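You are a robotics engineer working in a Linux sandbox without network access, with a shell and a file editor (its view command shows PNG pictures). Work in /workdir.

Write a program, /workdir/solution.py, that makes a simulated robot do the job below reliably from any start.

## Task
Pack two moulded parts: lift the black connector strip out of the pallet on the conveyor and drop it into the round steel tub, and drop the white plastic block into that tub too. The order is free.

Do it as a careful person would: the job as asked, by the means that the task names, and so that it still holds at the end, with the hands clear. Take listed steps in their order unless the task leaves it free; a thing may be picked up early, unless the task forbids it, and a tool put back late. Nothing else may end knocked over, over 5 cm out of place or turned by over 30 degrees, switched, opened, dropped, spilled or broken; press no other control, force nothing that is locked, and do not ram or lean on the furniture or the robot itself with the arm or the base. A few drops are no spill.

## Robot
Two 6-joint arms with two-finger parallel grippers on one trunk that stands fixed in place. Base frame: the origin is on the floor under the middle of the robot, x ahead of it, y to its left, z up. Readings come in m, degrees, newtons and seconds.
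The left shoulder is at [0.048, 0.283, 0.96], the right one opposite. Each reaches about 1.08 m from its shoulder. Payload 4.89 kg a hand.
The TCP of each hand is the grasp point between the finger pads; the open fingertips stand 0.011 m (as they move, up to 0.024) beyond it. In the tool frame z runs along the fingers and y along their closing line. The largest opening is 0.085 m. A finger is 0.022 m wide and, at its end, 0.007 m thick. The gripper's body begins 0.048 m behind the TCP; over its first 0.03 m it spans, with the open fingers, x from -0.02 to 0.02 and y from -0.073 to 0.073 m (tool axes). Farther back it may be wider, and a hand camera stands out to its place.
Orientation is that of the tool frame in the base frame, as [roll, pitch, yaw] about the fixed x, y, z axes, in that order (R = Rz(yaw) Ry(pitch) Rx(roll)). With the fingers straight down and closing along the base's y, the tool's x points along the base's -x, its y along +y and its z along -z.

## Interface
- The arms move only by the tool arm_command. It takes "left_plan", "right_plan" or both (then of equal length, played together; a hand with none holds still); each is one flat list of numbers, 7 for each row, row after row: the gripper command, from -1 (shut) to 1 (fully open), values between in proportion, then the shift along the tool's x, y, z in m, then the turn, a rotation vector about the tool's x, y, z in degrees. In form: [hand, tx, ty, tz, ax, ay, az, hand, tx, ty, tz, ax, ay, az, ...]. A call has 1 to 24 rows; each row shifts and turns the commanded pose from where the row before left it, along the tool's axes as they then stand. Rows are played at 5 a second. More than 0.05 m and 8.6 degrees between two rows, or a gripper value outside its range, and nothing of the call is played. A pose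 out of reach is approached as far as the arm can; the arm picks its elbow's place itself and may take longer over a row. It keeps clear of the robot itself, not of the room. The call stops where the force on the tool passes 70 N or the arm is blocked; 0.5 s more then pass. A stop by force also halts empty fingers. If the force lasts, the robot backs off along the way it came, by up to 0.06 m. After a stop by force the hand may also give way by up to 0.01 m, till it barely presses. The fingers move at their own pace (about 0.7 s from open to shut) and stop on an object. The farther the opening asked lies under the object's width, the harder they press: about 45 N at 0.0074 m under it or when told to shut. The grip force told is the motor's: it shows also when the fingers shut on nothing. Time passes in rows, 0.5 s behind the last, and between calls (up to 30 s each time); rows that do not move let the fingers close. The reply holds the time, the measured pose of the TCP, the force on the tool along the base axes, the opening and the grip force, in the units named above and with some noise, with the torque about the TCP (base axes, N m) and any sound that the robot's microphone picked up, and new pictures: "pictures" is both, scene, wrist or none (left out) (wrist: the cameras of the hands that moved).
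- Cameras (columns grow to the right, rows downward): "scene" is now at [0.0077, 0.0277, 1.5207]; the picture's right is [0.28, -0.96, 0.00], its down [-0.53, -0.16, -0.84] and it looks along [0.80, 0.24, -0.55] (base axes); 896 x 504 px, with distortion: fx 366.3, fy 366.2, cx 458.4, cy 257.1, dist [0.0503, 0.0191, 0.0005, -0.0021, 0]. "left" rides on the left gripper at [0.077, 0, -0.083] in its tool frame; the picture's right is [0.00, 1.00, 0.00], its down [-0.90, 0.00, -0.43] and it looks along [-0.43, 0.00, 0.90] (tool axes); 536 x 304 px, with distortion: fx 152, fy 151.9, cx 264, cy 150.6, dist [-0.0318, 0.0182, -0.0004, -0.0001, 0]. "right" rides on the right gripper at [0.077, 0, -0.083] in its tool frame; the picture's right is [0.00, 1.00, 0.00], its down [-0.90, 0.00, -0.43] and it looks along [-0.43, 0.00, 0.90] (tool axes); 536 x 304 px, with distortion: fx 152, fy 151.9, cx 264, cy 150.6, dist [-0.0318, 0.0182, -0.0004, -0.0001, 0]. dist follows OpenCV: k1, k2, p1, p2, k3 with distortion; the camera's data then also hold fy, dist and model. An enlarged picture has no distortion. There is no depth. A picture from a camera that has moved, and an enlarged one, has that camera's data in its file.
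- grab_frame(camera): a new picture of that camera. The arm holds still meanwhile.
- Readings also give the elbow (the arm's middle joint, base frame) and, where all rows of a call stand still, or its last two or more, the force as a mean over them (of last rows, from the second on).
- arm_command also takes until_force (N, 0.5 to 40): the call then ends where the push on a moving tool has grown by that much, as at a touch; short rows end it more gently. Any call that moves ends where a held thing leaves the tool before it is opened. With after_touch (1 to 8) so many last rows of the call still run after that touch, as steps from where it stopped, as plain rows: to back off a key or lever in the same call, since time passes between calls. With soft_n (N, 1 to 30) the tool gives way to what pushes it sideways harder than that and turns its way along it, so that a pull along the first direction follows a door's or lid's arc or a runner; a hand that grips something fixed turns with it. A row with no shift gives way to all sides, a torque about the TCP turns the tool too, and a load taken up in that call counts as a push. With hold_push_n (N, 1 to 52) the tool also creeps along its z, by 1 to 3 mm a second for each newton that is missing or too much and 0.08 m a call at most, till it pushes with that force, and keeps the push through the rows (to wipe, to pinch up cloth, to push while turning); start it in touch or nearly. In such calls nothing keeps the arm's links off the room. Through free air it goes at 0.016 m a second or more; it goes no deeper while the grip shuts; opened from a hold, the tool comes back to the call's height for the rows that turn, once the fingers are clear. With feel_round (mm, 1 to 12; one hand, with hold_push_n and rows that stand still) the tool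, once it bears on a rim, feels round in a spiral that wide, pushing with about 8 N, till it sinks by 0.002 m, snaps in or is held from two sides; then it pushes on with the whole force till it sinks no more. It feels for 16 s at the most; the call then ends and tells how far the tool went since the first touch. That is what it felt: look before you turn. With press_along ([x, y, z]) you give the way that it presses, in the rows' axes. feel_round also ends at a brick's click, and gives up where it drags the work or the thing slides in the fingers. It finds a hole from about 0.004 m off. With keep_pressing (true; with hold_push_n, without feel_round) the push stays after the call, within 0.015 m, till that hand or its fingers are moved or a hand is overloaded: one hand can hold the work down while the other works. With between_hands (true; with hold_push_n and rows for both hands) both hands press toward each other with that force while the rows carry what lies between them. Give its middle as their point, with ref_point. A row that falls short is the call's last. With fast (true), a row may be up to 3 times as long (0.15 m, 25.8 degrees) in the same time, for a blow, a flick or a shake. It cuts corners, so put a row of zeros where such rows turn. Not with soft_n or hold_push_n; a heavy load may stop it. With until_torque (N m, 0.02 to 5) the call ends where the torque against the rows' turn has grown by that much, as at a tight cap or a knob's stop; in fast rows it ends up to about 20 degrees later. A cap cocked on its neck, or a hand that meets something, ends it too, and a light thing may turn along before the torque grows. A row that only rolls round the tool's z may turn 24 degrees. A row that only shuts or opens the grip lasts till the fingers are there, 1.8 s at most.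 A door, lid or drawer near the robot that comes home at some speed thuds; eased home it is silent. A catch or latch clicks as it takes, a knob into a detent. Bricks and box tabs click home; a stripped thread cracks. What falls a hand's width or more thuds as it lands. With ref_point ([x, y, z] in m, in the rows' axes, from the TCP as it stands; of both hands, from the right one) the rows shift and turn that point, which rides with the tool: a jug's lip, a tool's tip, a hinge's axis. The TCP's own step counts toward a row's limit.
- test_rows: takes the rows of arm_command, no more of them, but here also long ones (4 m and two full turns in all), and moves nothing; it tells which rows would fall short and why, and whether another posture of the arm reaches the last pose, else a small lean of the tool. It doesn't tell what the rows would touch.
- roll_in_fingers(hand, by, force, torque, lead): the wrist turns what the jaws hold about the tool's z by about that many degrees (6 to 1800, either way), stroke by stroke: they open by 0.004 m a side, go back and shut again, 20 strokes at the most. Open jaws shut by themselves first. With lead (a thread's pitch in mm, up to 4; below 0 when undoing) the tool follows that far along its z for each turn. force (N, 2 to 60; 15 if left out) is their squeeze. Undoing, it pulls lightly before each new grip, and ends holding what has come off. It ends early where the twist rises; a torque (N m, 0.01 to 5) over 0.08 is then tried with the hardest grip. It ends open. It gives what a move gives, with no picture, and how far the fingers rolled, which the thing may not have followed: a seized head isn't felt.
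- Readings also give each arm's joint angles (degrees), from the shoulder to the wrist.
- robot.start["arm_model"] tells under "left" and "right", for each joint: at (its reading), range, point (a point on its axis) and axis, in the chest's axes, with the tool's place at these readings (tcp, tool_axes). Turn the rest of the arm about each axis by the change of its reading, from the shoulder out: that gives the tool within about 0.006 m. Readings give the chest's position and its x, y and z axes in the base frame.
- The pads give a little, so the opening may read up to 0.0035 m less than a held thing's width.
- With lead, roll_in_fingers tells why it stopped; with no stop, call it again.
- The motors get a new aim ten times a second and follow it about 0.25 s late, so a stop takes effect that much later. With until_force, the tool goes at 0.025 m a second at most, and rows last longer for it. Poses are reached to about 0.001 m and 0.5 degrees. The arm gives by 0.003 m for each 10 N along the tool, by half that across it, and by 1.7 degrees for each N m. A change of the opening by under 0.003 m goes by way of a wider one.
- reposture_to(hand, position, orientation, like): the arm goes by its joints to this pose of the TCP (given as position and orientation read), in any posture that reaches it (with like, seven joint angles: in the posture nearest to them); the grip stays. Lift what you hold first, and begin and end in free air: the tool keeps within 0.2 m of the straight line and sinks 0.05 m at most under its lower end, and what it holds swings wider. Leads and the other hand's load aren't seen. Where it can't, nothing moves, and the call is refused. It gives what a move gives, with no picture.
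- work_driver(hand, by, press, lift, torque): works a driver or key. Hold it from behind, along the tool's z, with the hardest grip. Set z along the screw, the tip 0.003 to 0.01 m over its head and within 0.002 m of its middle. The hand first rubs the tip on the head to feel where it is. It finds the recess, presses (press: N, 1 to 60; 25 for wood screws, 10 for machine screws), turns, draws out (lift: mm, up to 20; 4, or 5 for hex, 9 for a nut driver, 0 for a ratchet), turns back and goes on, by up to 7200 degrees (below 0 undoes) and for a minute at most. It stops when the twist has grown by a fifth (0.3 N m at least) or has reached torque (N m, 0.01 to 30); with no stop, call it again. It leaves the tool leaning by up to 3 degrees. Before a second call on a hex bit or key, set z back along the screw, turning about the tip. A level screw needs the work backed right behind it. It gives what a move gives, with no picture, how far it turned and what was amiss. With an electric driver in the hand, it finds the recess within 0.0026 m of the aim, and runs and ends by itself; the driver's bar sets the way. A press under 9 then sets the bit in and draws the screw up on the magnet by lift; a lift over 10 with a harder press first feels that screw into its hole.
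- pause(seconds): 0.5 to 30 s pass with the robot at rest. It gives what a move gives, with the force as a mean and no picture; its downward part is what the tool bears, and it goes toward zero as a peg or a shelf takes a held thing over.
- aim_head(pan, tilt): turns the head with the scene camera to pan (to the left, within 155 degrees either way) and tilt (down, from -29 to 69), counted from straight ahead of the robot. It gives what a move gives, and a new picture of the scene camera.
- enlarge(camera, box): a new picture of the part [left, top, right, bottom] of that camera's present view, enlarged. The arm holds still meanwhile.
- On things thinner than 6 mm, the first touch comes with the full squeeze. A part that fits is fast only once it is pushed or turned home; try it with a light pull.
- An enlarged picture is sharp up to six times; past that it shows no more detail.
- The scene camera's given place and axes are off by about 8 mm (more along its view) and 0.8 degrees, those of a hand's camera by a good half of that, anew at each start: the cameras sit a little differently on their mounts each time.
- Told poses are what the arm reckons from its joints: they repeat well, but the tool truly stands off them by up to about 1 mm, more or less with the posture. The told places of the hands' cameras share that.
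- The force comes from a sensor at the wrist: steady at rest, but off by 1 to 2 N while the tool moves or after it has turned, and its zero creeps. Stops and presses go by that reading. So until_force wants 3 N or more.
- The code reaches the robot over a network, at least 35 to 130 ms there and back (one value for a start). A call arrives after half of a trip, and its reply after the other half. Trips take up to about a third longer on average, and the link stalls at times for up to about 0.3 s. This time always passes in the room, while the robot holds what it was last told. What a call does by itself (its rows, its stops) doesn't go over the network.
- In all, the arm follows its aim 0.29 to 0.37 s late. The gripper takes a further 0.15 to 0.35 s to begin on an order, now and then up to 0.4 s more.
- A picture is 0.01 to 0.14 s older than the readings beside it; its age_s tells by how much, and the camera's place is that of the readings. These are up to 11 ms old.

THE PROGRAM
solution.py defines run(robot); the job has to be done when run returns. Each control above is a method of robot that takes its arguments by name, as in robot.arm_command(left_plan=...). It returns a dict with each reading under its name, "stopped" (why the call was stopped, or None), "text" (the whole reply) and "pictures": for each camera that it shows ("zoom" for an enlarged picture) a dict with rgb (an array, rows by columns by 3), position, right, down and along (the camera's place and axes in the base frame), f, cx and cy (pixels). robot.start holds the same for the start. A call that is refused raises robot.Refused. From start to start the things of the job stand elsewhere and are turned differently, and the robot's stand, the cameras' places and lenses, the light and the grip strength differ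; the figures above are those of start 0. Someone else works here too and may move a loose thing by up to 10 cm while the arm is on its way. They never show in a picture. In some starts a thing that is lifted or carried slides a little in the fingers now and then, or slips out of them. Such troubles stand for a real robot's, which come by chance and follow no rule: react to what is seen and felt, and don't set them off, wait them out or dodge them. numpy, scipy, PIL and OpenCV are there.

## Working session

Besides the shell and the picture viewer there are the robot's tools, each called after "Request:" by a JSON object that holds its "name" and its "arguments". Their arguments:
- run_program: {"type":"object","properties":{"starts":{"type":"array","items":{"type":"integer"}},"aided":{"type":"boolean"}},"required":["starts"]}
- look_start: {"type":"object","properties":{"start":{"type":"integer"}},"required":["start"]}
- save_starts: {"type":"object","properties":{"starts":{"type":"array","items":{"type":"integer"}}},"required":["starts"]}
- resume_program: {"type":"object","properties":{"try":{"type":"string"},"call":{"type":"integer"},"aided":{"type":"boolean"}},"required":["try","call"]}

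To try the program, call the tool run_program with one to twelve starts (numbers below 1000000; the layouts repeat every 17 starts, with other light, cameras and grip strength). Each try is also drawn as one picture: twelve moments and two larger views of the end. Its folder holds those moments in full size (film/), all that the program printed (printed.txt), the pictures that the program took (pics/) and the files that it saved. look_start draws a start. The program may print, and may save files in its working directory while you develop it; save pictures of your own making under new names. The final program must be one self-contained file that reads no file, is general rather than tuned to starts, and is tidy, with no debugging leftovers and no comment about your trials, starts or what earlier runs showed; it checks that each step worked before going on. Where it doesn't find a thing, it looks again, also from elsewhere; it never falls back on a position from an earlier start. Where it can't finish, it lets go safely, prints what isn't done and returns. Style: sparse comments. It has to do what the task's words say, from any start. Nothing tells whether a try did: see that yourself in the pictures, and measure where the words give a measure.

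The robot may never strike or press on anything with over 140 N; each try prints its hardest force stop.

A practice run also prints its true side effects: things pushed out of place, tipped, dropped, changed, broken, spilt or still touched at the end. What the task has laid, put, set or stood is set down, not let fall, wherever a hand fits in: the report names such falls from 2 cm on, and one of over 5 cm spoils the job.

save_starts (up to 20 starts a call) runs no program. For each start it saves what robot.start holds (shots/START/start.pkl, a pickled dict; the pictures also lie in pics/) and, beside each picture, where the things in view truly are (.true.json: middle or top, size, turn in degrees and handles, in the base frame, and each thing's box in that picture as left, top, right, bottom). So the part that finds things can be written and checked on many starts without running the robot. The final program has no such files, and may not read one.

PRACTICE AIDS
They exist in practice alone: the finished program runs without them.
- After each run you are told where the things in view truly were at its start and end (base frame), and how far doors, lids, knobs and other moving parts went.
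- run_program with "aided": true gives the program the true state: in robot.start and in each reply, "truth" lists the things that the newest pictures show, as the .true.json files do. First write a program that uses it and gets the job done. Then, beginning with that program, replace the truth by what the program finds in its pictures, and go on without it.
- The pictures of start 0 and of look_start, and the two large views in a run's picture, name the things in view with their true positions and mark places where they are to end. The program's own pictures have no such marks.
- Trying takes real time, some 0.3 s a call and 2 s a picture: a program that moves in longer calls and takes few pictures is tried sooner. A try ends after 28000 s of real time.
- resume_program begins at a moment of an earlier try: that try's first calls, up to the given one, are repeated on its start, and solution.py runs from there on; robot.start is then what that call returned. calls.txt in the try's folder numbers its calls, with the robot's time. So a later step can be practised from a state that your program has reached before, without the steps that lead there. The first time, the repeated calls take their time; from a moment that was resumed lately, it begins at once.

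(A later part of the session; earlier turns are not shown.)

Request:
{"name": "run_program", "arguments": {"starts": [17,22,23,26,27,28,29,30], "aided": true}}

```text
start 17: the program ran to its end; ended at 124 s after 54 calls; force stops 0; side effects: none; picture: runs/007_start17/film.png
truly, at the start (base frame, m): connector strip middle [0.893, 0.391, 0.987], turned -180.0 degrees; steel rinse tub middle [0.84, 0.108, 0.838], turned 173.0 degrees; white nylon block middle [0.914, -0.08, 0.811], turned 164.0 degrees
truly, at the end (base frame, m): connector strip middle [0.84, 0.106, 0.833], turned 179.0 degrees; steel rinse tub middle [0.84, 0.108, 0.838], turned 173.0 degrees; white nylon block middle [0.838, 0.104, 0.815], turned -149.0 degrees; pressure knob middle [0.725, 0.685, 0.878], turned to 120.0 degrees (shut 0.0, open 240.0)
truly, parts that move: pressure knob turns from 0 (shut) to 240 (open) degrees: 120 at the start, 120 to 120 on the way, 120 at the end; emergency stop slides from 0 (shut) to 8 (open) mm: 0 at the start, 0 to 0 on the way, 0 at the end; speed dial turns from 0 (shut) to 180 (open) degrees: 90 at the start, 90 to 90 on the way, 90 at the end; right end switch plunger slides from 0 (shut) to 4 (open) mm: -0 at the start, -0 to -0 on the way, -0 at the end; index pin switch turns from 0 (shut) to 90 (open) degrees: 0 at the start, 0 to 0 on the way, 0 at the end; air valve turns from 0 (shut) to 90 (open) degrees: 90 at the start, 90 to 90 on the way, 90 at the end; belt direction switch turns from 0 (shut) to 90 (open) degrees: 90 at the start, 90 to 90 on the way, 90 at the end; gauge needle turns from 0 (shut) to 270 (open) degrees: 135 at the start, 135 to 135 on the way, 135 at the end
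white block: in the tub
connector strip: in the tub

start 22: the program ran to its end; ended at 142 s after 65 calls; force stops 0; side effects: none; picture: runs/007_start22/film.png
truly, at the start (base frame, m): connector strip middle [0.893, 0.391, 0.987], turned -180.0 degrees; steel rinse tub middle [0.927, 0.06, 0.838], turned 112.0 degrees; white nylon block middle [0.901, -0.29, 0.811], turned -100.0 degrees
truly, at the end (base frame, m): connector strip middle [0.928, 0.059, 0.833], turned -152.0 degrees; steel rinse tub middle [0.927, 0.06, 0.838], turned 112.0 degrees; white nylon block middle [0.927, 0.061, 0.815], turned -145.0 degrees; pressure knob middle [0.725, 0.685, 0.878], turned to 120.0 degrees (shut 0.0, open 240.0)
truly, parts that move: pressure knob turns from 0 (shut) to 240 (open) degrees: 120 at the start, 120 to 120 on the way, 120 at the end; emergency stop slides from 0 (shut) to 8 (open) mm: 0 at the start, 0 to 0 on the way, 0 at the end; gauge needle turns from 0 (shut) to 270 (open) degrees: 135 at the start, 135 to 135 on the way, 135 at the end; speed dial turns from 0 (shut) to 180 (open) degrees: 90 at the start, 90 to 90 on the way, 90 at the end; index pin switch turns from 0 (shut) to 90 (open) degrees: 0 at the start, 0 to 0 on the way, 0 at the end; air valve turns from 0 (shut) to 90 (open) degrees: 90 at the start, 90 to 90 on the way, 90 at the end; belt direction switch turns from 0 (shut) to 90 (open) degrees: 90 at the start, 90 to 90 on the way, 90 at the end
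white block: the fingers missed the white block
white block: in the tub
connector strip: in the tub

start 23: the program ran to its end; ended at 162 s after 77 calls; force stops 0; side effects: none; picture: runs/007_start23/film.png
truly, at the start (base frame, m): connector strip middle [0.893, 0.391, 0.987], turned -180.0 degrees; steel rinse tub middle [0.945, 0.194, 0.838], turned -25.0 degrees; white nylon block middle [0.962, -0.145, 0.811], turned -143.0 degrees
truly, at the end (base frame, m): connector strip middle [0.941, 0.192, 0.833], turned -151.0 degrees; steel rinse tub middle [0.945, 0.194, 0.838], turned -25.0 degrees; white nylon block middle [0.939, 0.189, 0.815], turned -141.0 degrees; pressure knob middle [0.725, 0.685, 0.878], turned to 120.0 degrees (shut 0.0, open 240.0)
truly, parts that move: pressure knob turns from 0 (shut) to 240 (open) degrees: 120 at the start, 120 to 120 on the way, 120 at the end; emergency stop slides from 0 (shut) to 8 (open) mm: 0 at the start, 0 to 0 on the way, 0 at the end; speed dial turns from 0 (shut) to 180 (open) degrees: 90 at the start, 90 to 90 on the way, 90 at the end; right end switch plunger slides from 0 (shut) to 4 (open) mm: -0 at the start, -0 to -0 on the way, -0 at the end; index pin switch turns from 0 (shut) to 90 (open) degrees: 0 at the start, 0 to 0 on the way, 0 at the end; air valve turns from 0 (shut) to 90 (open) degrees: 90 at the start, 90 to 90 on the way, 90 at the end; belt direction switch turns from 0 (shut) to 90 (open) degrees: 90 at the start, 90 to 90 on the way, 90 at the end; gauge needle turns from 0 (shut) to 270 (open) degrees: 135 at the start, 135 to 135 on the way, 135 at the end
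white block: the fingers missed the white block
white block: the white block slipped out of the fingers
white block: in the tub
connector strip: in the tub

start 26: the program ran to its end; ended at 187 s after 82 calls; force stops 0; side effects: none; picture: runs/007_start26/film.png
truly, at the start (base frame, m): connector strip middle [0.893, 0.391, 0.987], turned -180.0 degrees; steel rinse tub middle [0.855, 0.161, 0.838], turned 133.0 degrees; white nylon block middle [0.968, -0.211, 0.811], turned -79.0 degrees
truly, at the end (base frame, m): connector strip middle [0.854, 0.159, 0.833], turned 179.0 degrees; steel rinse tub middle [0.855, 0.161, 0.838], turned 133.0 degrees; white nylon block middle [0.862, 0.158, 0.815], turned 22.0 degrees; pressure knob middle [0.725, 0.685, 0.878], turned to 120.0 degrees (shut 0.0, open 240.0)
truly, parts that move: pressure knob turns from 0 (shut) to 240 (open) degrees: 120 at the start, 120 to 120 on the way, 120 at the end; emergency stop slides from 0 (shut) to 8 (open) mm: 0 at the start, 0 to 0 on the way, 0 at the end; gauge needle turns from 0 (shut) to 270 (open) degrees: 135 at the start, 135 to 135 on the way, 135 at the end; right end switch plunger slides from 0 (shut) to 4 (open) mm: -0 at the start, -0 to -0 on the way, -0 at the end; speed dial turns from 0 (shut) to 180 (open) degrees: 90 at the start, 90 to 90 on the way, 90 at the end; index pin switch turns from 0 (shut) to 90 (open) degrees: 0 at the start, 0 to 0 on the way, 0 at the end; air valve turns from 0 (shut) to 90 (open) degrees: 90 at the start, 90 to 90 on the way, 90 at the end; belt direction switch turns from 0 (shut) to 90 (open) degrees: 90 at the start, 90 to 90 on the way, 90 at the end
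white block: the white block slipped out of the fingers
white block: the white block slipped out of the fingers
white block: in the tub
connector strip: in the tub

start 27: the program ran to its end; ended at 123 s after 56 calls; force stops 0; side effects: none; picture: runs/007_start27/film.png
truly, at the start (base frame, m): connector strip middle [0.843, 0.391, 0.987], turned -180.0 degrees; steel rinse tub middle [0.878, 0.177, 0.838], turned 12.0 degrees; white nylon block middle [0.621, -0.104, 0.811], turned -110.0 degrees; workpiece pallet middle [0.85, 0.384, 0.959], turned 180.0 degrees
truly, at the end (base frame, m): connector strip middle [0.882, 0.177, 0.833], turned -180.0 degrees; steel rinse tub middle [0.878, 0.177, 0.838], turned 12.0 degrees; white nylon block middle [0.882, 0.175, 0.815], turned -110.0 degrees; pressure knob middle [0.675, 0.685, 0.878], turned to 120.0 degrees (shut 0.0, open 240.0); air valve middle [0.675, 0.785, 0.874], turned to 90.0 degrees (shut 0.0, open 90.0)
truly, parts that move: pressure knob turns from 0 (shut) to 240 (open) degrees: 120 at the start, 120 to 120 on the way, 120 at the end; air valve turns from 0 (shut) to 90 (open) degrees: 90 at the start, 90 to 90 on the way, 90 at the end; emergency stop slides from 0 (shut) to 8 (open) mm: 0 at the start, 0 to 0 on the way, 0 at the end; speed dial turns from 0 (shut) to 180 (open) degrees: 90 at the start, 90 to 90 on the way, 90 at the end; gauge needle turns from 0 (shut) to 270 (open) degrees: 135 at the start, 135 to 135 on the way, 135 at the end; index pin switch turns from 0 (shut) to 90 (open) degrees: 0 at the start, 0 to 0 on the way, 0 at the end; belt direction switch turns from 0 (shut) to 90 (open) degrees: 90 at the start, 90 to 90 on the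 way, 90 at the end
white block: in the tub
connector strip: in the tub

start 28: the program ran to its end; ended at 125 s after 53 calls; force stops 0; side effects: none; picture: runs/007_start28/film.png
truly, at the start (base frame, m): connector strip middle [0.893, 0.291, 0.987], turned -180.0 degrees; steel rinse tub middle [0.783, 0.069, 0.838], turned 47.0 degrees; white nylon block middle [0.924, -0.273, 0.811], turned -119.0 degrees
truly, at the end (base frame, m): connector strip middle [0.783, 0.069, 0.833], turned 116.0 degrees; steel rinse tub middle [0.783, 0.069, 0.838], turned 47.0 degrees; white nylon block middle [0.787, 0.067, 0.815], turned -46.0 degrees; pressure knob middle [0.725, 0.585, 0.878], turned to 120.0 degrees (shut 0.0, open 240.0); air valve middle [0.725, 0.685, 0.874], turned to 90.0 degrees (shut 0.0, open 90.0)
truly, parts that move: pressure knob turns from 0 (shut) to 240 (open) degrees: 120 at the start, 120 to 120 on the way, 120 at the end; air valve turns from 0 (shut) to 90 (open) degrees: 90 at the start, 90 to 90 on the way, 90 at the end; emergency stop slides from 0 (shut) to 8 (open) mm: 0 at the start, 0 to 0 on the way, 0 at the end; right end switch plunger slides from 0 (shut) to 4 (open) mm: -0 at the start, -0 to -0 on the way, -0 at the end; speed dial turns from 0 (shut) to 180 (open) degrees: 90 at the start, 90 to 90 on the way, 90 at the end; index pin switch turns from 0 (shut) to 90 (open) degrees: 0 at the start, 0 to 0 on the way, 0 at the end; gauge needle turns from 0 (shut) to 270 (open) degrees: 135 at the start, 135 to 135 on the way, 135 at the end; belt direction switch turns from 0 (shut) to 90 (open) degrees: 90 at the start, 90 to 90 on the way, 90 at the end
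white block: in the tub
connector strip: in the tub

start 29: the program ran to its end; ended at 121 s after 56 calls; force stops 0; side effects: none; picture: runs/007_start29/film.png
truly, at the start (base frame, m): connector strip middle [0.893, 0.341, 0.987], turned -180.0 degrees; steel rinse tub middle [0.908, 0.04, 0.838], turned 15.0 degrees; white nylon block middle [0.896, -0.209, 0.811], turned 179.0 degrees; workpiece pallet middle [0.9, 0.334, 0.959], turned 180.0 degrees
truly, at the end (base frame, m): connector strip middle [0.912, 0.036, 0.833], turned -151.0 degrees; steel rinse tub middle [0.908, 0.04, 0.838], turned 15.0 degrees; white nylon block middle [0.911, 0.037, 0.815], turned 179.0 degrees; pressure knob middle [0.725, 0.635, 0.878], turned to 120.0 degrees (shut 0.0, open 240.0); air valve middle [0.725, 0.735, 0.874], turned to 90.0 degrees (shut 0.0, open 90.0)
truly, parts that move: pressure knob turns from 0 (shut) to 240 (open) degrees: 120 at the start, 120 to 120 on the way, 120 at the end; air valve turns from 0 (shut) to 90 (open) degrees: 90 at the start, 90 to 90 on the way, 90 at the end; emergency stop slides from 0 (shut) to 8 (open) mm: 0 at the start, 0 to 0 on the way, 0 at the end; speed dial turns from 0 (shut) to 180 (open) degrees: 90 at the start, 90 to 90 on the way, 90 at the end; index pin switch turns from 0 (shut) to 90 (open) degrees: 0 at the start, 0 to 0 on the way, 0 at the end; belt direction switch turns from 0 (shut) to 90 (open) degrees: 90 at the start, 90 to 90 on the way, 90 at the end; gauge needle turns from 0 (shut) to 270 (open) degrees: 135 at the start, 135 to 135 on the way, 135 at the end
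white block: in the tub
connector strip: in the tub

start 30: the program ran to its end; ended at 125 s after 53 calls; force stops 0; side effects: none; picture: runs/007_start30/film.png
truly, at the start (base frame, m): connector strip middle [0.893, 0.391, 0.987], turned -180.0 degrees; steel rinse tub middle [0.95, 0.158, 0.838], turned -95.0 degrees; white nylon block middle [0.882, -0.07, 0.811], turned -22.0 degrees
truly, at the end (base frame, m): connector strip middle [0.946, 0.16, 0.833], turned -150.0 degrees; steel rinse tub middle [0.95, 0.158, 0.838], turned -95.0 degrees; white nylon block middle [0.947, 0.159, 0.815], turned -24.0 degrees; pressure knob middle [0.725, 0.685, 0.878], turned to 120.0 degrees (shut 0.0, open 240.0)
truly, parts that move: pressure knob turns from 0 (shut) to 240 (open) degrees: 120 at the start, 120 to 120 on the way, 120 at the end; emergency stop slides from 0 (shut) to 8 (open) mm: 0 at the start, 0 to 0 on the way, 0 at the end; gauge needle turns from 0 (shut) to 270 (open) degrees: 135 at the start, 135 to 135 on the way, 135 at the end; speed dial turns from 0 (shut) to 180 (open) degrees: 90 at the start, 90 to 90 on the way, 90 at the end; index pin switch turns from 0 (shut) to 90 (open) degrees: 0 at the start, 0 to 0 on the way, 0 at the end; air valve turns from 0 (shut) to 90 (open) degrees: 90 at the start, 90 to 90 on the way, 90 at the end; belt direction switch turns from 0 (shut) to 90 (open) degrees: 90 at the start, 90 to 90 on the way, 90 at the end
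white block: in the tub
connector strip: in the tub
```

```bash
cd /workdir/runs; cut -c1-210 007_start26/log.txt | sed -n '14,95p'
```

```text
      F v05 block holes 0.5 0.022 sup 0.825 score 0.21 -- [0.85  0.191 0.836] err [-417  -39   25] yaw 88
      F v05 block holes 0 0.022 sup 0.800 score 0.52 OK [ 0.957 -0.196  0.811] err [-17  -8   0] yaw -1
      F v05 block holes 0 0.022 sup 0.980 score 0.15 -- [0.898 0.336 0.991] err [-550   36  180] yaw 80
      F v05 block holes 0 0.022 sup 0.825 score 0.16 -- [0.866 0.127 0.836] err [-352  -35   25] yaw -27
   39.9 r 23 [0.9527, -0.1963, 1.0105] 0.0853 [0.0, 0.3, -1.2]  
      T v06 [0.85  0.149] err 14
      F v06 block holes 0.5 0.022 sup 0.800 score 0.74 OK [ 0.97  -0.214  0.811] err [3 1 0] yaw 0
   42.0 r 1 [0.9531, -0.1967, 1.01] 0.0765 [0.2, -0.2, -1.4]  
   45.7 r 15 [0.968, -0.2147, 0.9175] 0.076 [-4.4, 1.0, 5.8]  
      F v07 block holes 0.5 0.022 sup 0.800 score 0.75 OK [ 0.967 -0.21   0.811] err [-1 -1  0] yaw 0
   50.4 r 7 [0.9658, -0.2148, 0.8269] 0.076 [0.5, 0.3, 0.2]  
      F v08 block holes 0.5 0.022 sup 0.800 score 0.68 OK [ 0.968 -0.211  0.811] err [0 0 0] yaw 0
   51.4 r 1 [0.9667, -0.2138, 0.827] 0.0765 [-0.3, -0.2, -0.1]  
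   53.5 r 1 [0.9667, -0.2138, 0.8272] 0.052 [-0.3, 0.1, -0.5]  
   57.8 r 7 [0.9672, -0.2144, 0.9173] 0.052 [-0.2, 0.2, -1.4]  
   61.2 r 21 [0.8714, -0.0341, 0.9373] 0.0 [2.1, -0.5, -3.7] stopped in row 13 (right hand): the held thing left the tool; the commanded pose is now the measured one ['heard: thud']
white block: the white block slipped out of the fingers
   63.5 r 8 [0.8689, -0.037, 1.0026] 0.0 [4.2, -1.6, -7.8]  
   65.1 r 1 [0.8687, -0.0368, 1.0029] 0.0853 [4.3, -1.4, -7.8]  
      truth [('strip', [0.893, 0.391, 0.987], -180.0, 0), ('tub', [0.855, 0.161, 0.838], 133.0, 0), ('block', [0.893, -0.121, 0.811], -55.0, 0)]
      T v09 [0.853 0.155] err 7
      F v09 block holes 0.5 0.022 sup 0.800 score 0.75 OK [ 0.895 -0.124  0.811] err [3 0 0] yaw 0
      F v09 block holes 0.5 0.022 sup 0.825 score 0.26 -- [0.843 0.124 0.836] err [-229  100   25] yaw 42
   67.4 l 1 [0.4486, 0.5988, 1.2007] 0.0765 [0.6, -5.4, 0.9]  
   72.8 r 24 [0.4659, -0.5764, 1.1912] 0.0853 [-0.3, 0.1, 0.0]  
   73.7 r 1 [0.4486, -0.5995, 1.199] 0.0853 [-0.5, -0.1, 1.2]  
   79.1 l 24 [0.7884, 0.0474, 0.9815] 0.0765 [-0.8, 1.4, 0.1]  
   81.3 l 7 [0.8915, -0.1201, 0.9143] 0.0765 [-1.0, 3.5, -0.1]  
      F v10 block holes 0.5 0.022 sup 0.800 score 0.73 OK [ 0.894 -0.123  0.811] err [ 2 -1  0] yaw -1
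   85.9 l 6 [0.8913, -0.12, 0.8254] 0.0765 [0.2, -0.1, 0.6]  
      F v11 block holes 0.5 0.022 sup 0.800 score 0.42 -- [ 0.9   -0.13   0.811] err [11  0  0] yaw -1
   86.9 l 1 [0.8926, -0.1188, 0.8255] 0.0765 [0.5, -0.6, -0.1]  
   89.0 l 1 [0.8925, -0.1188, 0.8255] 0.05 [-0.5, -0.5, 0.1]  
   93.5 l 6 [0.8914, -0.1195, 0.915] 0.0 [0.2, 0.1, -0.5] stopped in row 6 (left hand): the held thing left the tool; the commanded pose is now the measured one 
white block: the white block slipped out of the fingers
   95.4 l 5 [0.864, -0.1024, 1.0003] 0.0 [0.0, -1.0, 0.2]  
   97.1 l 1 [0.8643, -0.1024, 1.0001] 0.0848 [0.6, -0.7, 0.2]  
      truth [('strip', [0.893, 0.391, 0.987], -180.0, 0), ('tub', [0.855, 0.161, 0.838], 133.0, 0), ('block', [0.904, -0.125, 0.811], -67.0, 0)]
      T v12 None 
      F v12 block holes 0.5 0.022 sup 0.800 score 0.74 OK [ 0.905 -0.128  0.811] err [4 0 0] yaw 0
   99.1 r 1 [0.449, -0.5995, 1.199] 0.0765 [-0.2, -0.2, 1.0]  
   104.6 l 24 [0.525, 0.4749, 1.1653] 0.0848 [1.3, -7.8, 0.0]  
   106.2 l 5 [0.4512, 0.6004, 1.2012] 0.0848 [2.0, -8.6, 0.4]  
   111.8 r 24 [0.8866, -0.1484, 0.924] 0.0765 [0.1, -0.5, -0.6]  
   112.7 r 1 [0.9057, -0.1286, 0.9133] 0.0765 [0.6, -0.3, -0.2]  
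      F v13 block holes 0.5 0.022 sup 0.800 score 0.76 OK [ 0.904 -0.125  0.811] err [0 0 0] yaw 1
   117.2 r 7 [0.906, -0.1294, 0.8215] 0.0765 [-0.3, 0.3, -0.5]  
      F v14 block holes 0.5 0.022 sup 0.800 score 0.66 OK [ 0.905 -0.125  0.811] err [1 1 0] yaw 1
   118.3 r 1 [0.9057, -0.1271, 0.8225] 0.0765 [0.0, -0.4, 0.0]  
   120.2 r 1 [0.9062, -0.1275, 0.8227] 0.05 [0.5, -0.5, 0.0]  
   124.4 r 6 [0.9061, -0.1276, 0.9121] 0.05 [-0.3, 0.1, -1.5]  
   129.2 r 20 [0.8556, 0.1559, 0.9492] 0.05 [3.8, -1.0, -8.2]  
      truth [('strip', [0.893, 0.391, 0.987], -180.0, 0), ('tub', [0.855, 0.161, 0.838], 133.0, 0), ('block', [0.859, 0.158, 0.933], 22.0, 26)]
      T v15 [0.855 0.155] err 6
   134.0 r 7 [0.8564, 0.1555, 0.8532] 0.05 [0.2, 0.4, 1.2] stopped in row 7 (right hand): the force on the tool changed by as much as was asked; the commanded pose now lies on the row's line, as far along as t 
   135.1 r 1 [0.8564, 0.1554, 0.8533] 0.0625 [0.2, 0.8, 0.4]  
   137.1 r 7 [0.8559, 0.1566, 0.9485] 0.0625 [-0.3, -0.1, 0.0]  
   138.6 r 3 [0.8317, 0.139, 1.0011] 0.0625 [0.4, -0.2, -1.1]  
   139.9 r 1 [0.8318, 0.139, 0.9999] 0.0853 [0.6, -0.1, -0.6]  
      truth [('strip', [0.893, 0.391, 0.987], -180.0, 0), ('tub', [0.855, 0.161, 0.838], 133.0, 0), ('block', [0.862, 0.158, 0.815], 22.0, 0)]
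      T v16 [0.855 0.155] err 6
      F v16 block holes 0.5 0.022 sup 0.800 score 0.63 OK [0.866 0.158 0.811] err [ 4 -1 -4] yaw -1
      F v16 block holes 0.5 0.022 sup 0.980 score 0.23 -- [0.953 0.335 0.991] err [151 130 176] yaw 27
      F v16 block holes 0.5 0.022 sup 0.825 score 0.26 -- [0.831 0.146 0.836] err [-33   1  21] yaw -76
   146.9 r 24 [0.5291, -0.4467, 1.1586] 0.0853 [-4.3, 1.4, 6.9]  
   148.8 r 6 [0.4506, -0.5999, 1.1996] 0.0853 [-4.7, 2.3, 8.3]  
   153.1 l 18 [0.9188, 0.3861, 1.116] 0.0848 [0.3, -3.1, 0.4]  
      T v17 [0.854 0.157] err 4
      F v17 strip tabs 0 0.015 sup 0.800 score 0.28 -- [0.825 0.308 0.808] err [  68   83 -179] yaw -89
      F v17 strip tabs 0 0.015 sup 0.980 score 0.80 OK [0.893 0.389 0.988] err [0 2 1] yaw -1
      F v17 strip tabs 0 0.015 sup 0.825 score 0.19 -- [0.835 0.214 0.833] err [  58  177 -154] yaw 21
   155.9 l 1 [0.9189, 0.3868, 1.1153] 0.056 [0.7, -3.2, -0.1]  
   157.2 l 3 [0.8935, 0.3884, 1.0699] 0.056 [1.1, -3.9, 0.6]  
      F v18 strip tabs 0 0.015 sup 0.800 score 0.27 -- [0.829 0.305 0.808] err [  64   86 -179] yaw 88
      F v18 strip tabs 0 0.015 sup 0.980 score 0.79 OK [0.894 0.389 0.988] err [-1  2  1] yaw -1
   160.7 l 5 [0.8924, 0.3898, 1.0093] 0.056 [-0.2, 0.0, 0.0]  
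      F v19 strip tabs 0 0.015 sup 0.980 score 0.70 OK [0.895 0.39  0.988] err [-2  1  1] yaw -1
   161.7 l 1 [0.8934, 0.3896, 1.0089] 0.056 [0.0, 0.3, -0.1]  
   163.8 l 1 [0.8933, 0.3897, 1.0095] 0.03 [-0.4, 0.0, 2.3]  
   166.8 l 4 [0.8931, 0.3894, 1.0682] 0.03 [0.3, 0.3, -0.9]  
   169.9 l 12 [0.8557, 0.1585, 0.9334] 0.03 [0.5, -0.2, 0.1]  
      truth [('strip', [0.855, 0.159, 0.909], 179.0, 0), ('tub', [0.855, 0.161, 0.838], 133.0, 0), ('block', [0.862, 0.158, 0.815], 22.0, 0)]
```

```bash
cd /workdir/runs; grep -v "^   [0-9].*\]  $" 007_start23/log.txt | cut -c1-210 | sed -n '8,60p'; grep -B4 -A6 slipped 007_start23/log.txt | cut -c1-250
```

```text
      T v07 [0.941 0.193] err 5
      F v08 block holes 0.5 0.022 sup 0.800 score 0.51 -- [ 0.925 -0.166  0.811] err [42 -5  0] yaw 1
      F v08 block holes 0.5 0.022 sup 0.980 score 0.21 -- [0.924 0.316 0.991] err [-247 -391  180] yaw 44
      F v08 block holes 0.5 0.022 sup 0.825 score 0.27 -- [0.906 0.189 0.836] err [-156 -300   25] yaw -28
      F v08 block holes 0 0.022 sup 0.800 score 0.52 OK [ 0.928 -0.164  0.811] err [38 -5  0] yaw 1
      F v08 block holes 0 0.022 sup 0.980 score 0.14 -- [0.97  0.314 0.991] err [-283 -361  180] yaw 64
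      F v08 block holes 0 0.022 sup 0.825 score 0.19 -- [0.925 0.125 0.836] err [-133 -237   25] yaw 29
      T v09 [0.943 0.187] err 8
      F v09 block holes 0.5 0.022 sup 0.800 score 0.69 OK [ 0.962 -0.146  0.811] err [1 1 0] yaw 0
      F v10 block holes 0.5 0.022 sup 0.800 score 0.72 OK [ 0.962 -0.146  0.811] err [1 1 0] yaw 0
      truth [('strip', [0.893, 0.391, 0.987], -180.0, 0), ('tub', [0.945, 0.194, 0.838], -25.0, 0), ('block', [0.922, -0.07, 0.811], -148.0, 0)]
      F v11 block holes 0.5 0.022 sup 0.800 score 0.29 -- [ 0.954 -0.14   0.811] err [10 76  0] yaw 21
white block: the fingers missed the white block
      T v12 [0.943 0.188] err 7
      F v12 block holes 0.5 0.022 sup 0.800 score 0.71 OK [ 0.92  -0.071  0.811] err [2 0 0] yaw 0
      F v13 block holes 0.5 0.022 sup 0.800 score 0.72 OK [ 0.921 -0.073  0.811] err [2 2 0] yaw -1
      F v14 block holes 0.5 0.022 sup 0.800 score 0.68 OK [ 0.923 -0.071  0.811] err [0 1 0] yaw 0
   83.7 l 7 [0.9157, -0.0731, 0.8606] 0.0 [0.1, -0.1, -0.5] stopped in row 4 (left hand): the held thing left the tool; the commanded pose is now the measured one 
white block: the white block slipped out of the fingers
      truth [('strip', [0.893, 0.391, 0.987], -180.0, 0), ('tub', [0.945, 0.194, 0.838], -25.0, 0), ('block', [0.927, -0.077, 0.811], -147.0, 0)]
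      T v15 [0.935 0.189] err 11
      F v15 block holes 0.5 0.022 sup 0.800 score 0.75 OK [ 0.925 -0.079  0.811] err [3 0 0] yaw 0
      F v15 block holes 0.5 0.022 sup 0.825 score 0.13 -- [0.946 0.126 0.836] err [-127 -160   25] yaw -47
      F v16 block holes 0.5 0.022 sup 0.800 score 0.74 OK [ 0.926 -0.079  0.811] err [2 1 0] yaw 0
      F v17 block holes 0.5 0.022 sup 0.800 score 0.65 OK [ 0.928 -0.077  0.811] err [-1  0  0] yaw 0
      truth [('strip', [0.893, 0.391, 0.987], -180.0, 0), ('tub', [0.945, 0.194, 0.838], -25.0, 0), ('block', [0.941, 0.191, 0.935], -144.0, 20)]
      T v18 [0.944 0.19 ] err 4
      truth [('strip', [0.893, 0.391, 0.987], -180.0, 0), ('tub', [0.945, 0.194, 0.838], -25.0, 0), ('block', [0.939, 0.189, 0.815], -141.0, 0)]
      T v19 [0.943 0.195] err 2
      F v19 block holes 0.5 0.022 sup 0.800 score 0.72 OK [0.939 0.186 0.811] err [ 2  2 -4] yaw 0
      F v19 block holes 0.5 0.022 sup 0.980 score 0.15 -- [0.943 0.323 0.991] err [ -87 -101  176] yaw 33
      F v19 block holes 0.5 0.022 sup 0.825 score 0.28 -- [0.932 0.192 0.836] err [ 3 -7 21] yaw 1
      T v20 [0.944 0.191] err 3
      F v20 strip tabs 0 0.015 sup 0.800 score 0.32 -- [0.934 0.199 0.808] err [ -41  192 -179] yaw 39
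      F v20 strip tabs 0 0.015 sup 0.980 score 0.77 OK [0.891 0.389 0.988] err [2 2 1] yaw -1
      F v20 strip tabs 0 0.015 sup 0.825 score 0.31 -- [0.922 0.21  0.833] err [ -29  181 -154] yaw 37
      F v21 strip tabs 0 0.015 sup 0.800 score 0.31 -- [0.787 0.311 0.808] err [ 106   80 -179] yaw -1
      F v21 strip tabs 0 0.015 sup 0.980 score 0.76 OK [0.892 0.39  0.988] err [1 1 1] yaw -1
      F v21 strip tabs 0 0.015 sup 0.825 score 0.12 -- [0.925 0.265 0.833] err [ -32  126 -154] yaw -64
      F v22 strip tabs 0 0.015 sup 0.980 score 0.75 OK [0.893 0.391 0.988] err [0 0 1] yaw 1
      truth [('strip', [0.941, 0.193, 0.915], -150.0, 6), ('tub', [0.945, 0.194, 0.838], -25.0, 0), ('block', [0.939, 0.189, 0.815], -141.0, 0)]
      T v23 [0.944 0.193] err 2
      truth [('strip', [0.941, 0.192, 0.833], -151.0, 0), ('tub', [0.945, 0.194, 0.838], -25.0, 0), ('block', [0.939, 0.189, 0.815], -141.0, 0)]
      T v24 [0.942 0.194] err 3
      F v24 strip tabs 0 0.015 sup 0.800 score 0.25 -- [1.023 0.086 0.808] err [-21 133 -25] yaw -3
      F v24 strip tabs 0 0.015 sup 0.980 score 0.25 -- [0.976 0.348 0.988] err [-106 -120  155] yaw -30
      F v24 strip tabs 0 0.015 sup 0.825 score 0.69 OK [0.945 0.195 0.833] err [-5  0  0] yaw 1
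white block: in the tub
connector strip: in the tub
      mounts [array([ 6., -1., -9.]), array([ 2. ,  1. , -8.4])]
      F v14 block holes 0.5 0.022 sup 0.800 score 0.68 OK [ 0.923 -0.071  0.811] err [0 1 0] yaw 0
   79.2 l 1 [0.9155, -0.0729, 0.8321] 0.0765 [0.0, 0.1, 0.1]  
   81.6 l 1 [0.9154, -0.0728, 0.8313] 0.0525 [0.1, 0.5, 0.0]  
   83.7 l 7 [0.9157, -0.0731, 0.8606] 0.0 [0.1, -0.1, -0.5] stopped in row 4 (left hand): the held thing left the tool; the commanded pose is now the measured one 
white block: the white block slipped out of the fingers
   87.1 l 13 [0.8887, -0.0573, 1.001] 0.0 [0.0, -3.0, -1.5]  
   89.0 l 1 [0.8884, -0.0572, 1.0009] 0.0851 [0.3, -2.0, -1.6]  
      truth [('strip', [0.893, 0.391, 0.987], -180.0, 0), ('tub', [0.945, 0.194, 0.838], -25.0, 0), ('block', [0.927, -0.077, 0.811], -147.0, 0)]
      T v15 [0.935 0.189] err 11
      F v15 block holes 0.5 0.022 sup 0.800 score 0.75 OK [ 0.925 -0.079  0.811] err [3 0 0] yaw 0
      F v15 block holes 0.5 0.022 sup 0.825 score 0.13 -- [0.946 0.126 0.836] err [-127 -160   25] yaw -47
```

Request:
{"name": "run_program", "arguments": {"starts": [31,32,33,35,36,37,38,41,42,43,44,45], "aided": true}}

```text
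start 31: the program ran to its end; ended at 194 s after 78 calls; force stops 0; side effects: none; picture: runs/008_start31/film.png
truly, at the start (base frame, m): connector strip middle [0.893, 0.341, 0.987], turned -180.0 degrees; steel rinse tub middle [0.817, 0.108, 0.838], turned -166.0 degrees; white nylon block middle [0.828, -0.129, 0.811], turned 125.0 degrees
truly, at the end (base frame, m): connector strip middle [0.817, 0.106, 0.833], turned -135.0 degrees; steel rinse tub middle [0.817, 0.11, 0.838], turned -166.0 degrees; white nylon block middle [0.82, 0.104, 0.815], turned 62.0 degrees; pressure knob middle [0.725, 0.635, 0.878], turned to 120.0 degrees (shut 0.0, open 240.0); air valve middle [0.725, 0.735, 0.874], turned to 90.0 degrees (shut 0.0, open 90.0)
truly, parts that move: pressure knob turns from 0 (shut) to 240 (open) degrees: 120 at the start, 120 to 120 on the way, 120 at the end; air valve turns from 0 (shut) to 90 (open) degrees: 90 at the start, 90 to 90 on the way, 90 at the end; emergency stop slides from 0 (shut) to 8 (open) mm: 0 at the start, 0 to 0 on the way, 0 at the end; gauge needle turns from 0 (shut) to 270 (open) degrees: 135 at the start, 135 to 135 on the way, 135 at the end; right end switch plunger slides from 0 (shut) to 4 (open) mm: -0 at the start, -0 to -0 on the way, -0 at the end; speed dial turns from 0 (shut) to 180 (open) degrees: 90 at the start, 90 to 90 on the way, 90 at the end; index pin switch turns from 0 (shut) to 90 (open) degrees: 0 at the start, 0 to 0 on the way, 0 at the end; belt direction switch turns from 0 (shut) to 90 (open) degrees: 90 at the start, 90 to 90 on the way, 90 at the end
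white block: the fingers missed the white block
white block: the white block slipped out of the fingers
white block: in the tub
connector strip: in the tub

start 32: the program ran to its end; ended at 121 s after 56 calls; force stops 0; side effects: none; picture: runs/008_start32/film.png
truly, at the start (base frame, m): connector strip middle [0.843, 0.291, 0.987], turned -180.0 degrees; steel rinse tub middle [0.766, 0.01, 0.838], turned 70.0 degrees; white nylon block middle [0.831, -0.426, 0.811], turned -36.0 degrees; pressure knob middle [0.675, 0.585, 0.878], turned to 120.0 degrees (shut 0.0, open 240.0); air valve middle [0.675, 0.685, 0.874], turned to 90.0 degrees (shut 0.0, open 90.0)
truly, at the end (base frame, m): connector strip middle [0.758, 0.004, 0.833], turned -150.0 degrees; steel rinse tub middle [0.766, 0.01, 0.838], turned 70.0 degrees; white nylon block middle [0.766, 0.009, 0.815], turned -37.0 degrees; pressure knob middle [0.675, 0.585, 0.878], turned to 120.0 degrees (shut 0.0, open 240.0); air valve middle [0.675, 0.685, 0.874], turned to 90.0 degrees (shut 0.0, open 90.0)
truly, parts that move: pressure knob turns from 0 (shut) to 240 (open) degrees: 120 at the start, 120 to 120 on the way, 120 at the end; air valve turns from 0 (shut) to 90 (open) degrees: 90 at the start, 90 to 90 on the way, 90 at the end; emergency stop slides from 0 (shut) to 8 (open) mm: 0 at the start, 0 to 0 on the way, 0 at the end; speed dial turns from 0 (shut) to 180 (open) degrees: 90 at the start, 90 to 90 on the way, 90 at the end; right end switch plunger slides from 0 (shut) to 4 (open) mm: -0 at the start, -0 to -0 on the way, -0 at the end; index pin switch turns from 0 (shut) to 90 (open) degrees: 0 at the start, 0 to 0 on the way, 0 at the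 end; belt direction switch turns from 0 (shut) to 90 (open) degrees: 90 at the start, 90 to 90 on the way, 90 at the end; gauge needle turns from 0 (shut) to 270 (open) degrees: 135 at the start, 135 to 135 on the way, 135 at the end
white block: in the tub
connector strip: in the tub

start 33: the program ran to its end; ended at 121 s after 53 calls; force stops 0; side effects: none; picture: runs/008_start33/film.png
truly, at the start (base frame, m): connector strip middle [0.893, 0.291, 0.987], turned -180.0 degrees; steel rinse tub middle [0.76, -0.188, 0.838], turned 56.0 degrees; white nylon block middle [0.757, -0.399, 0.811], turned 111.0 degrees
truly, at the end (base frame, m): connector strip middle [0.759, -0.195, 0.833], turned -174.0 degrees; steel rinse tub middle [0.76, -0.188, 0.838], turned 56.0 degrees; white nylon block middle [0.76, -0.191, 0.815], turned 112.0 degrees; pressure knob middle [0.725, 0.585, 0.878], turned to 120.0 degrees (shut 0.0, open 240.0); air valve middle [0.725, 0.685, 0.874], turned to 90.0 degrees (shut 0.0, open 90.0)
truly, parts that move: pressure knob turns from 0 (shut) to 240 (open) degrees: 120 at the start, 120 to 120 on the way, 120 at the end; air valve turns from 0 (shut) to 90 (open) degrees: 90 at the start, 90 to 90 on the way, 90 at the end; emergency stop slides from 0 (shut) to 8 (open) mm: 0 at the start, 0 to 0 on the way, 0 at the end; speed dial turns from 0 (shut) to 180 (open) degrees: 90 at the start, 90 to 90 on the way, 90 at the end; index pin switch turns from 0 (shut) to 90 (open) degrees: 0 at the start, 0 to 0 on the way, 0 at the end; gauge needle turns from 0 (shut) to 270 (open) degrees: 135 at the start, 135 to 135 on the way, 135 at the end; belt direction switch turns from 0 (shut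) to 90 (open) degrees: 90 at the start, 90 to 90 on the way, 90 at the end
white block: in the tub
connector strip: in the tub

start 35: the program ran to its end; ended at 121 s after 53 calls; force stops 0; side effects: none; picture: runs/008_start35/film.png
truly, at the start (base frame, m): connector strip middle [0.892, 0.391, 0.987], turned -180.0 degrees; steel rinse tub middle [0.862, 0.157, 0.838], turned -19.0 degrees; white nylon block middle [0.871, -0.117, 0.811], turned 140.0 degrees
truly, at the end (base frame, m): connector strip middle [0.861, 0.157, 0.833], turned -179.0 degrees; steel rinse tub middle [0.862, 0.157, 0.838], turned -19.0 degrees; white nylon block middle [0.861, 0.156, 0.815], turned 125.0 degrees; pressure knob middle [0.725, 0.686, 0.878], turned to 120.0 degrees (shut 0.0, open 240.0)
truly, parts that move: pressure knob turns from 0 (shut) to 240 (open) degrees: 120 at the start, 120 to 120 on the way, 120 at the end; emergency stop slides from 0 (shut) to 8 (open) mm: 0 at the start, 0 to 0 on the way, 0 at the end; speed dial turns from 0 (shut) to 180 (open) degrees: 90 at the start, 90 to 90 on the way, 90 at the end; index pin switch turns from 0 (shut) to 90 (open) degrees: 0 at the start, 0 to 0 on the way, 0 at the end; air valve turns from 0 (shut) to 90 (open) degrees: 90 at the start, 90 to 90 on the way, 90 at the end; belt direction switch turns from 0 (shut) to 90 (open) degrees: 90 at the start, 90 to 90 on the way, 90 at the end; gauge needle turns from 0 (shut) to 270 (open) degrees: 135 at the start, 135 to 135 on the way, 135 at the end
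white block: in the tub
connector strip: in the tub

start 36: the program ran to its end; ended at 124 s after 53 calls; force stops 0; side effects: none; picture: runs/008_start36/film.png
truly, at the start (base frame, m): connector strip middle [0.843, 0.191, 0.987], turned -180.0 degrees; steel rinse tub middle [0.72, -0.132, 0.838], turned 78.0 degrees; white nylon block middle [0.728, -0.321, 0.811], turned 76.0 degrees; air valve middle [0.675, 0.585, 0.874], turned to 90.0 degrees (shut 0.0, open 90.0); pressure knob middle [0.675, 0.485, 0.878], turned to 120.0 degrees (shut 0.0, open 240.0)
truly, at the end (base frame, m): connector strip middle [0.716, -0.135, 0.833], turned -166.0 degrees; steel rinse tub middle [0.72, -0.132, 0.838], turned 78.0 degrees; white nylon block middle [0.717, -0.136, 0.815], turned 106.0 degrees; air valve middle [0.675, 0.585, 0.874], turned to 90.0 degrees (shut 0.0, open 90.0); pressure knob middle [0.675, 0.485, 0.878], turned to 120.0 degrees (shut 0.0, open 240.0)
truly, parts that move: air valve turns from 0 (shut) to 90 (open) degrees: 90 at the start, 90 to 90 on the way, 90 at the end; pressure knob turns from 0 (shut) to 240 (open) degrees: 120 at the start, 120 to 120 on the way, 120 at the end; emergency stop slides from 0 (shut) to 8 (open) mm: 0 at the start, 0 to 0 on the way, 0 at the end; right end switch plunger slides from 0 (shut) to 4 (open) mm: -0 at the start, -0 to -0 on the way, -0 at the end; speed dial turns from 0 (shut) to 180 (open) degrees: 90 at the start, 90 to 90 on the way, 90 at the end; index pin switch turns from 0 (shut) to 90 (open) degrees: 0 at the start, 0 to 0 on the way, 0 at the end; belt direction switch turns from 0 (shut) to 90 (open) degrees: 90 at the start, 90 to 90 on the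 way, 90 at the end; gauge needle turns from 0 (shut) to 270 (open) degrees: 135 at the start, 135 to 135 on the way, 135 at the end
white block: in the tub
connector strip: in the tub

start 37: the program ran to its end; ended at 156 s after 70 calls; force stops 0; side effects: none; picture: runs/008_start37/film.png
truly, at the start (base frame, m): connector strip middle [0.893, 0.341, 0.987], turned -180.0 degrees; steel rinse tub middle [0.907, 0.01, 0.838], turned 118.0 degrees; white nylon block middle [0.673, -0.148, 0.811], turned 91.0 degrees
truly, at the end (base frame, m): connector strip middle [0.901, 0.009, 0.833], turned -150.0 degrees; steel rinse tub middle [0.907, 0.01, 0.838], turned 118.0 degrees; white nylon block middle [0.903, 0.009, 0.815], turned -24.0 degrees; pressure knob middle [0.725, 0.635, 0.878], turned to 120.0 degrees (shut 0.0, open 240.0); air valve middle [0.725, 0.735, 0.874], turned to 90.0 degrees (shut 0.0, open 90.0)
truly, parts that move: pressure knob turns from 0 (shut) to 240 (open) degrees: 120 at the start, 120 to 120 on the way, 120 at the end; air valve turns from 0 (shut) to 90 (open) degrees: 90 at the start, 90 to 90 on the way, 90 at the end; emergency stop slides from 0 (shut) to 8 (open) mm: 0 at the start, 0 to 0 on the way, 0 at the end; speed dial turns from 0 (shut) to 180 (open) degrees: 90 at the start, 90 to 90 on the way, 90 at the end; index pin switch turns from 0 (shut) to 90 (open) degrees: 0 at the start, 0 to 0 on the way, 0 at the end; gauge needle turns from 0 (shut) to 270 (open) degrees: 135 at the start, 135 to 135 on the way, 135 at the end; belt direction switch turns from 0 (shut) to 90 (open) degrees: 90 at the start, 90 to 90 on the way, 90 at the end
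white block: the fingers missed the white block
white block: in the tub
connector strip: in the tub

start 38: the program ran to its end; ended at 125 s after 58 calls; force stops 0; side effects: none; picture: runs/008_start38/film.png
truly, at the start (base frame, m): connector strip middle [0.843, 0.291, 0.987], turned -180.0 degrees; steel rinse tub middle [0.745, 0.036, 0.838], turned -38.0 degrees; white nylon block middle [0.886, -0.287, 0.811], turned 77.0 degrees
truly, at the end (base frame, m): connector strip middle [0.745, 0.034, 0.833], turned -121.0 degrees; steel rinse tub middle [0.745, 0.036, 0.838], turned -38.0 degrees; white nylon block middle [0.747, 0.036, 0.815], turned 78.0 degrees; pressure knob middle [0.675, 0.585, 0.878], turned to 120.0 degrees (shut 0.0, open 240.0); air valve middle [0.675, 0.685, 0.874], turned to 90.0 degrees (shut 0.0, open 90.0)
truly, parts that move: pressure knob turns from 0 (shut) to 240 (open) degrees: 120 at the start, 120 to 120 on the way, 120 at the end; air valve turns from 0 (shut) to 90 (open) degrees: 90 at the start, 90 to 90 on the way, 90 at the end; emergency stop slides from 0 (shut) to 8 (open) mm: 0 at the start, 0 to 0 on the way, 0 at the end; speed dial turns from 0 (shut) to 180 (open) degrees: 90 at the start, 90 to 90 on the way, 90 at the end; right end switch plunger slides from 0 (shut) to 4 (open) mm: -0 at the start, -0 to -0 on the way, -0 at the end; index pin switch turns from 0 (shut) to 90 (open) degrees: 0 at the start, 0 to 0 on the way, 0 at the end; belt direction switch turns from 0 (shut) to 90 (open) degrees: 90 at the start, 90 to 90 on the way, 90 at the end; gauge needle turns from 0 (shut) to 270 (open) degrees: 135 at the start, 135 to 135 on the way, 135 at the end
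white block: in the tub
connector strip: in the tub

start 41: the program ran to its end; ended at 156 s after 68 calls; force stops 0; side effects: none; picture: runs/008_start41/film.png
truly, at the start (base frame, m): connector strip middle [0.893, 0.341, 0.987], turned -180.0 degrees; steel rinse tub middle [0.912, 0.173, 0.838], turned -104.0 degrees; white nylon block middle [0.845, -0.239, 0.811], turned -129.0 degrees
truly, at the end (base frame, m): connector strip middle [0.912, 0.173, 0.833], turned 151.0 degrees; steel rinse tub middle [0.912, 0.173, 0.838], turned -104.0 degrees; white nylon block middle [0.915, 0.173, 0.815], turned 62.0 degrees; pressure knob middle [0.725, 0.635, 0.878], turned to 120.0 degrees (shut 0.0, open 240.0); air valve middle [0.725, 0.735, 0.874], turned to 90.0 degrees (shut 0.0, open 90.0)
truly, parts that move: pressure knob turns from 0 (shut) to 240 (open) degrees: 120 at the start, 120 to 120 on the way, 120 at the end; air valve turns from 0 (shut) to 90 (open) degrees: 90 at the start, 90 to 90 on the way, 90 at the end; emergency stop slides from 0 (shut) to 8 (open) mm: 0 at the start, 0 to 0 on the way, 0 at the end; speed dial turns from 0 (shut) to 180 (open) degrees: 90 at the start, 90 to 90 on the way, 90 at the end; index pin switch turns from 0 (shut) to 90 (open) degrees: 0 at the start, 0 to 0 on the way, 0 at the end; belt direction switch turns from 0 (shut) to 90 (open) degrees: 90 at the start, 90 to 90 on the way, 90 at the end; gauge needle turns from 0 (shut) to 270 (open) degrees: 135 at the start, 135 to 135 on the way, 135 at the end
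white block: in the tub
connector strip: in the tub

start 42: the program ran to its end; ended at 137 s after 63 calls; force stops 0; side effects: none; picture: runs/008_start42/film.png
truly, at the start (base frame, m): connector strip middle [0.843, 0.391, 0.987], turned -180.0 degrees; steel rinse tub middle [0.69, -0.197, 0.838], turned -141.0 degrees; white nylon block middle [0.759, -0.428, 0.811], turned -171.0 degrees; workpiece pallet middle [0.85, 0.384, 0.959], turned 180.0 degrees
truly, at the end (base frame, m): connector strip middle [0.686, -0.158, 0.811], turned -174.0 degrees; steel rinse tub middle [0.69, -0.197, 0.838], turned -141.0 degrees; white nylon block middle [0.692, -0.201, 0.815], turned -171.0 degrees; pressure knob middle [0.675, 0.685, 0.878], turned to 120.0 degrees (shut 0.0, open 240.0); air valve middle [0.675, 0.785, 0.874], turned to 90.0 degrees (shut 0.0, open 90.0)
truly, parts that move: pressure knob turns from 0 (shut) to 240 (open) degrees: 120 at the start, 120 to 120 on the way, 120 at the end; air valve turns from 0 (shut) to 90 (open) degrees: 90 at the start, 90 to 90 on the way, 90 at the end; emergency stop slides from 0 (shut) to 8 (open) mm: 0 at the start, 0 to 0 on the way, 0 at the end; speed dial turns from 0 (shut) to 180 (open) degrees: 90 at the start, 90 to 90 on the way, 90 at the end; gauge needle turns from 0 (shut) to 270 (open) degrees: 135 at the start, 135 to 135 on the way, 135 at the end; index pin switch turns from 0 (shut) to 90 (open) degrees: 0 at the start, 0 to 0 on the way, 0 at the end; belt direction switch turns from 0 (shut) to 90 (open) degrees: 90 at the start, 90 to 90 on the way, 90 at the end
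white block: the white block slipped out of the fingers
connector strip: the connector strip slipped out of the fingers
white block: in the tub
connector strip: in the tub

start 43: the program ran to its end; ended at 168 s after 77 calls; force stops 0; side effects: none; picture: runs/008_start43/film.png
truly, at the start (base frame, m): connector strip middle [0.892, 0.391, 0.987], turned -180.0 degrees; steel rinse tub middle [0.855, 0.161, 0.838], turned 133.0 degrees; white nylon block middle [0.968, -0.211, 0.811], turned -79.0 degrees
truly, at the end (base frame, m): connector strip middle [0.855, 0.159, 0.833], turned -178.0 degrees; steel rinse tub middle [0.855, 0.161, 0.838], turned 133.0 degrees; white nylon block middle [0.857, 0.161, 0.815], turned -119.0 degrees; pressure knob middle [0.725, 0.686, 0.878], turned to 120.0 degrees (shut 0.0, open 240.0)
truly, parts that move: pressure knob turns from 0 (shut) to 240 (open) degrees: 120 at the start, 120 to 120 on the way, 120 at the end; emergency stop slides from 0 (shut) to 8 (open) mm: 0 at the start, 0 to 0 on the way, 0 at the end; right end switch plunger slides from 0 (shut) to 4 (open) mm: -0 at the start, -0 to -0 on the way, -0 at the end; speed dial turns from 0 (shut) to 180 (open) degrees: 90 at the start, 90 to 90 on the way, 90 at the end; index pin switch turns from 0 (shut) to 90 (open) degrees: 0 at the start, 0 to 0 on the way, 0 at the end; air valve turns from 0 (shut) to 90 (open) degrees: 90 at the start, 90 to 90 on the way, 90 at the end; belt direction switch turns from 0 (shut) to 90 (open) degrees: 90 at the start, 90 to 90 on the way, 90 at the end; gauge needle turns from 0 (shut) to 270 (open) degrees: 135 at the start, 135 to 135 on the way, 135 at the end
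white block: the white block slipped out of the fingers
connector strip: the connector strip slipped out of the fingers
white block: in the tub
connector strip: in the tub

start 44: the program ran to its end; ended at 171 s after 75 calls; force stops 0; side effects: none; picture: runs/008_start44/film.png
truly, at the start (base frame, m): connector strip middle [0.842, 0.391, 0.987], turned -180.0 degrees; steel rinse tub middle [0.878, 0.177, 0.838], turned 12.0 degrees; white nylon block middle [0.621, -0.104, 0.811], turned -110.0 degrees
truly, at the end (base frame, m): connector strip middle [0.879, 0.177, 0.833], turned 179.0 degrees; steel rinse tub middle [0.878, 0.177, 0.838], turned 13.0 degrees; white nylon block middle [0.881, 0.178, 0.815], turned -108.0 degrees; pressure knob middle [0.675, 0.686, 0.878], turned to 120.0 degrees (shut 0.0, open 240.0); air valve middle [0.675, 0.785, 0.874], turned to 90.0 degrees (shut 0.0, open 90.0)
truly, parts that move: pressure knob turns from 0 (shut) to 240 (open) degrees: 120 at the start, 120 to 120 on the way, 120 at the end; air valve turns from 0 (shut) to 90 (open) degrees: 90 at the start, 90 to 90 on the way, 90 at the end; emergency stop slides from 0 (shut) to 8 (open) mm: 0 at the start, 0 to 0 on the way, 0 at the end; gauge needle turns from 0 (shut) to 270 (open) degrees: 135 at the start, 135 to 135 on the way, 135 at the end; right end switch plunger slides from 0 (shut) to 4 (open) mm: -0 at the start, -0 to -0 on the way, -0 at the end; speed dial turns from 0 (shut) to 180 (open) degrees: 90 at the start, 90 to 90 on the way, 90 at the end; index pin switch turns from 0 (shut) to 90 (open) degrees: 0 at the start, 0 to 0 on the way, 0 at the end; belt direction switch turns from 0 (shut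) to 90 (open) degrees: 90 at the start, 90 to 90 on the way, 90 at the end
white block: the white block slipped out of the fingers
white block: the white block slipped out of the fingers
white block: in the tub
connector strip: in the tub

start 45: the program ran to its end; ended at 127 s after 53 calls; force stops 0; side effects: none; picture: runs/008_start45/film.png
truly, at the start (base frame, m): connector strip middle [0.893, 0.291, 0.987], turned -180.0 degrees; steel rinse tub middle [0.783, 0.069, 0.838], turned 47.0 degrees; white nylon block middle [0.924, -0.273, 0.811], turned -119.0 degrees
truly, at the end (base frame, m): connector strip middle [0.787, 0.062, 0.833], turned -59.0 degrees; steel rinse tub middle [0.783, 0.069, 0.838], turned 47.0 degrees; white nylon block middle [0.783, 0.067, 0.815], turned -60.0 degrees; pressure knob middle [0.725, 0.585, 0.878], turned to 120.0 degrees (shut 0.0, open 240.0); air valve middle [0.725, 0.685, 0.874], turned to 90.0 degrees (shut 0.0, open 90.0)
truly, parts that move: pressure knob turns from 0 (shut) to 240 (open) degrees: 120 at the start, 120 to 120 on the way, 120 at the end; air valve turns from 0 (shut) to 90 (open) degrees: 90 at the start, 90 to 90 on the way, 90 at the end; emergency stop slides from 0 (shut) to 8 (open) mm: 0 at the start, 0 to 0 on the way, 0 at the end; speed dial turns from 0 (shut) to 180 (open) degrees: 90 at the start, 90 to 90 on the way, 90 at the end; right end switch plunger slides from 0 (shut) to 4 (open) mm: -0 at the start, -0 to -0 on the way, -0 at the end; index pin switch turns from 0 (shut) to 90 (open) degrees: 0 at the start, 0 to 0 on the way, 0 at the end; gauge needle turns from 0 (shut) to 270 (open) degrees: 135 at the start, 135 to 135 on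 the way, 135 at the end
white block: in the tub
connector strip: in the tub
```

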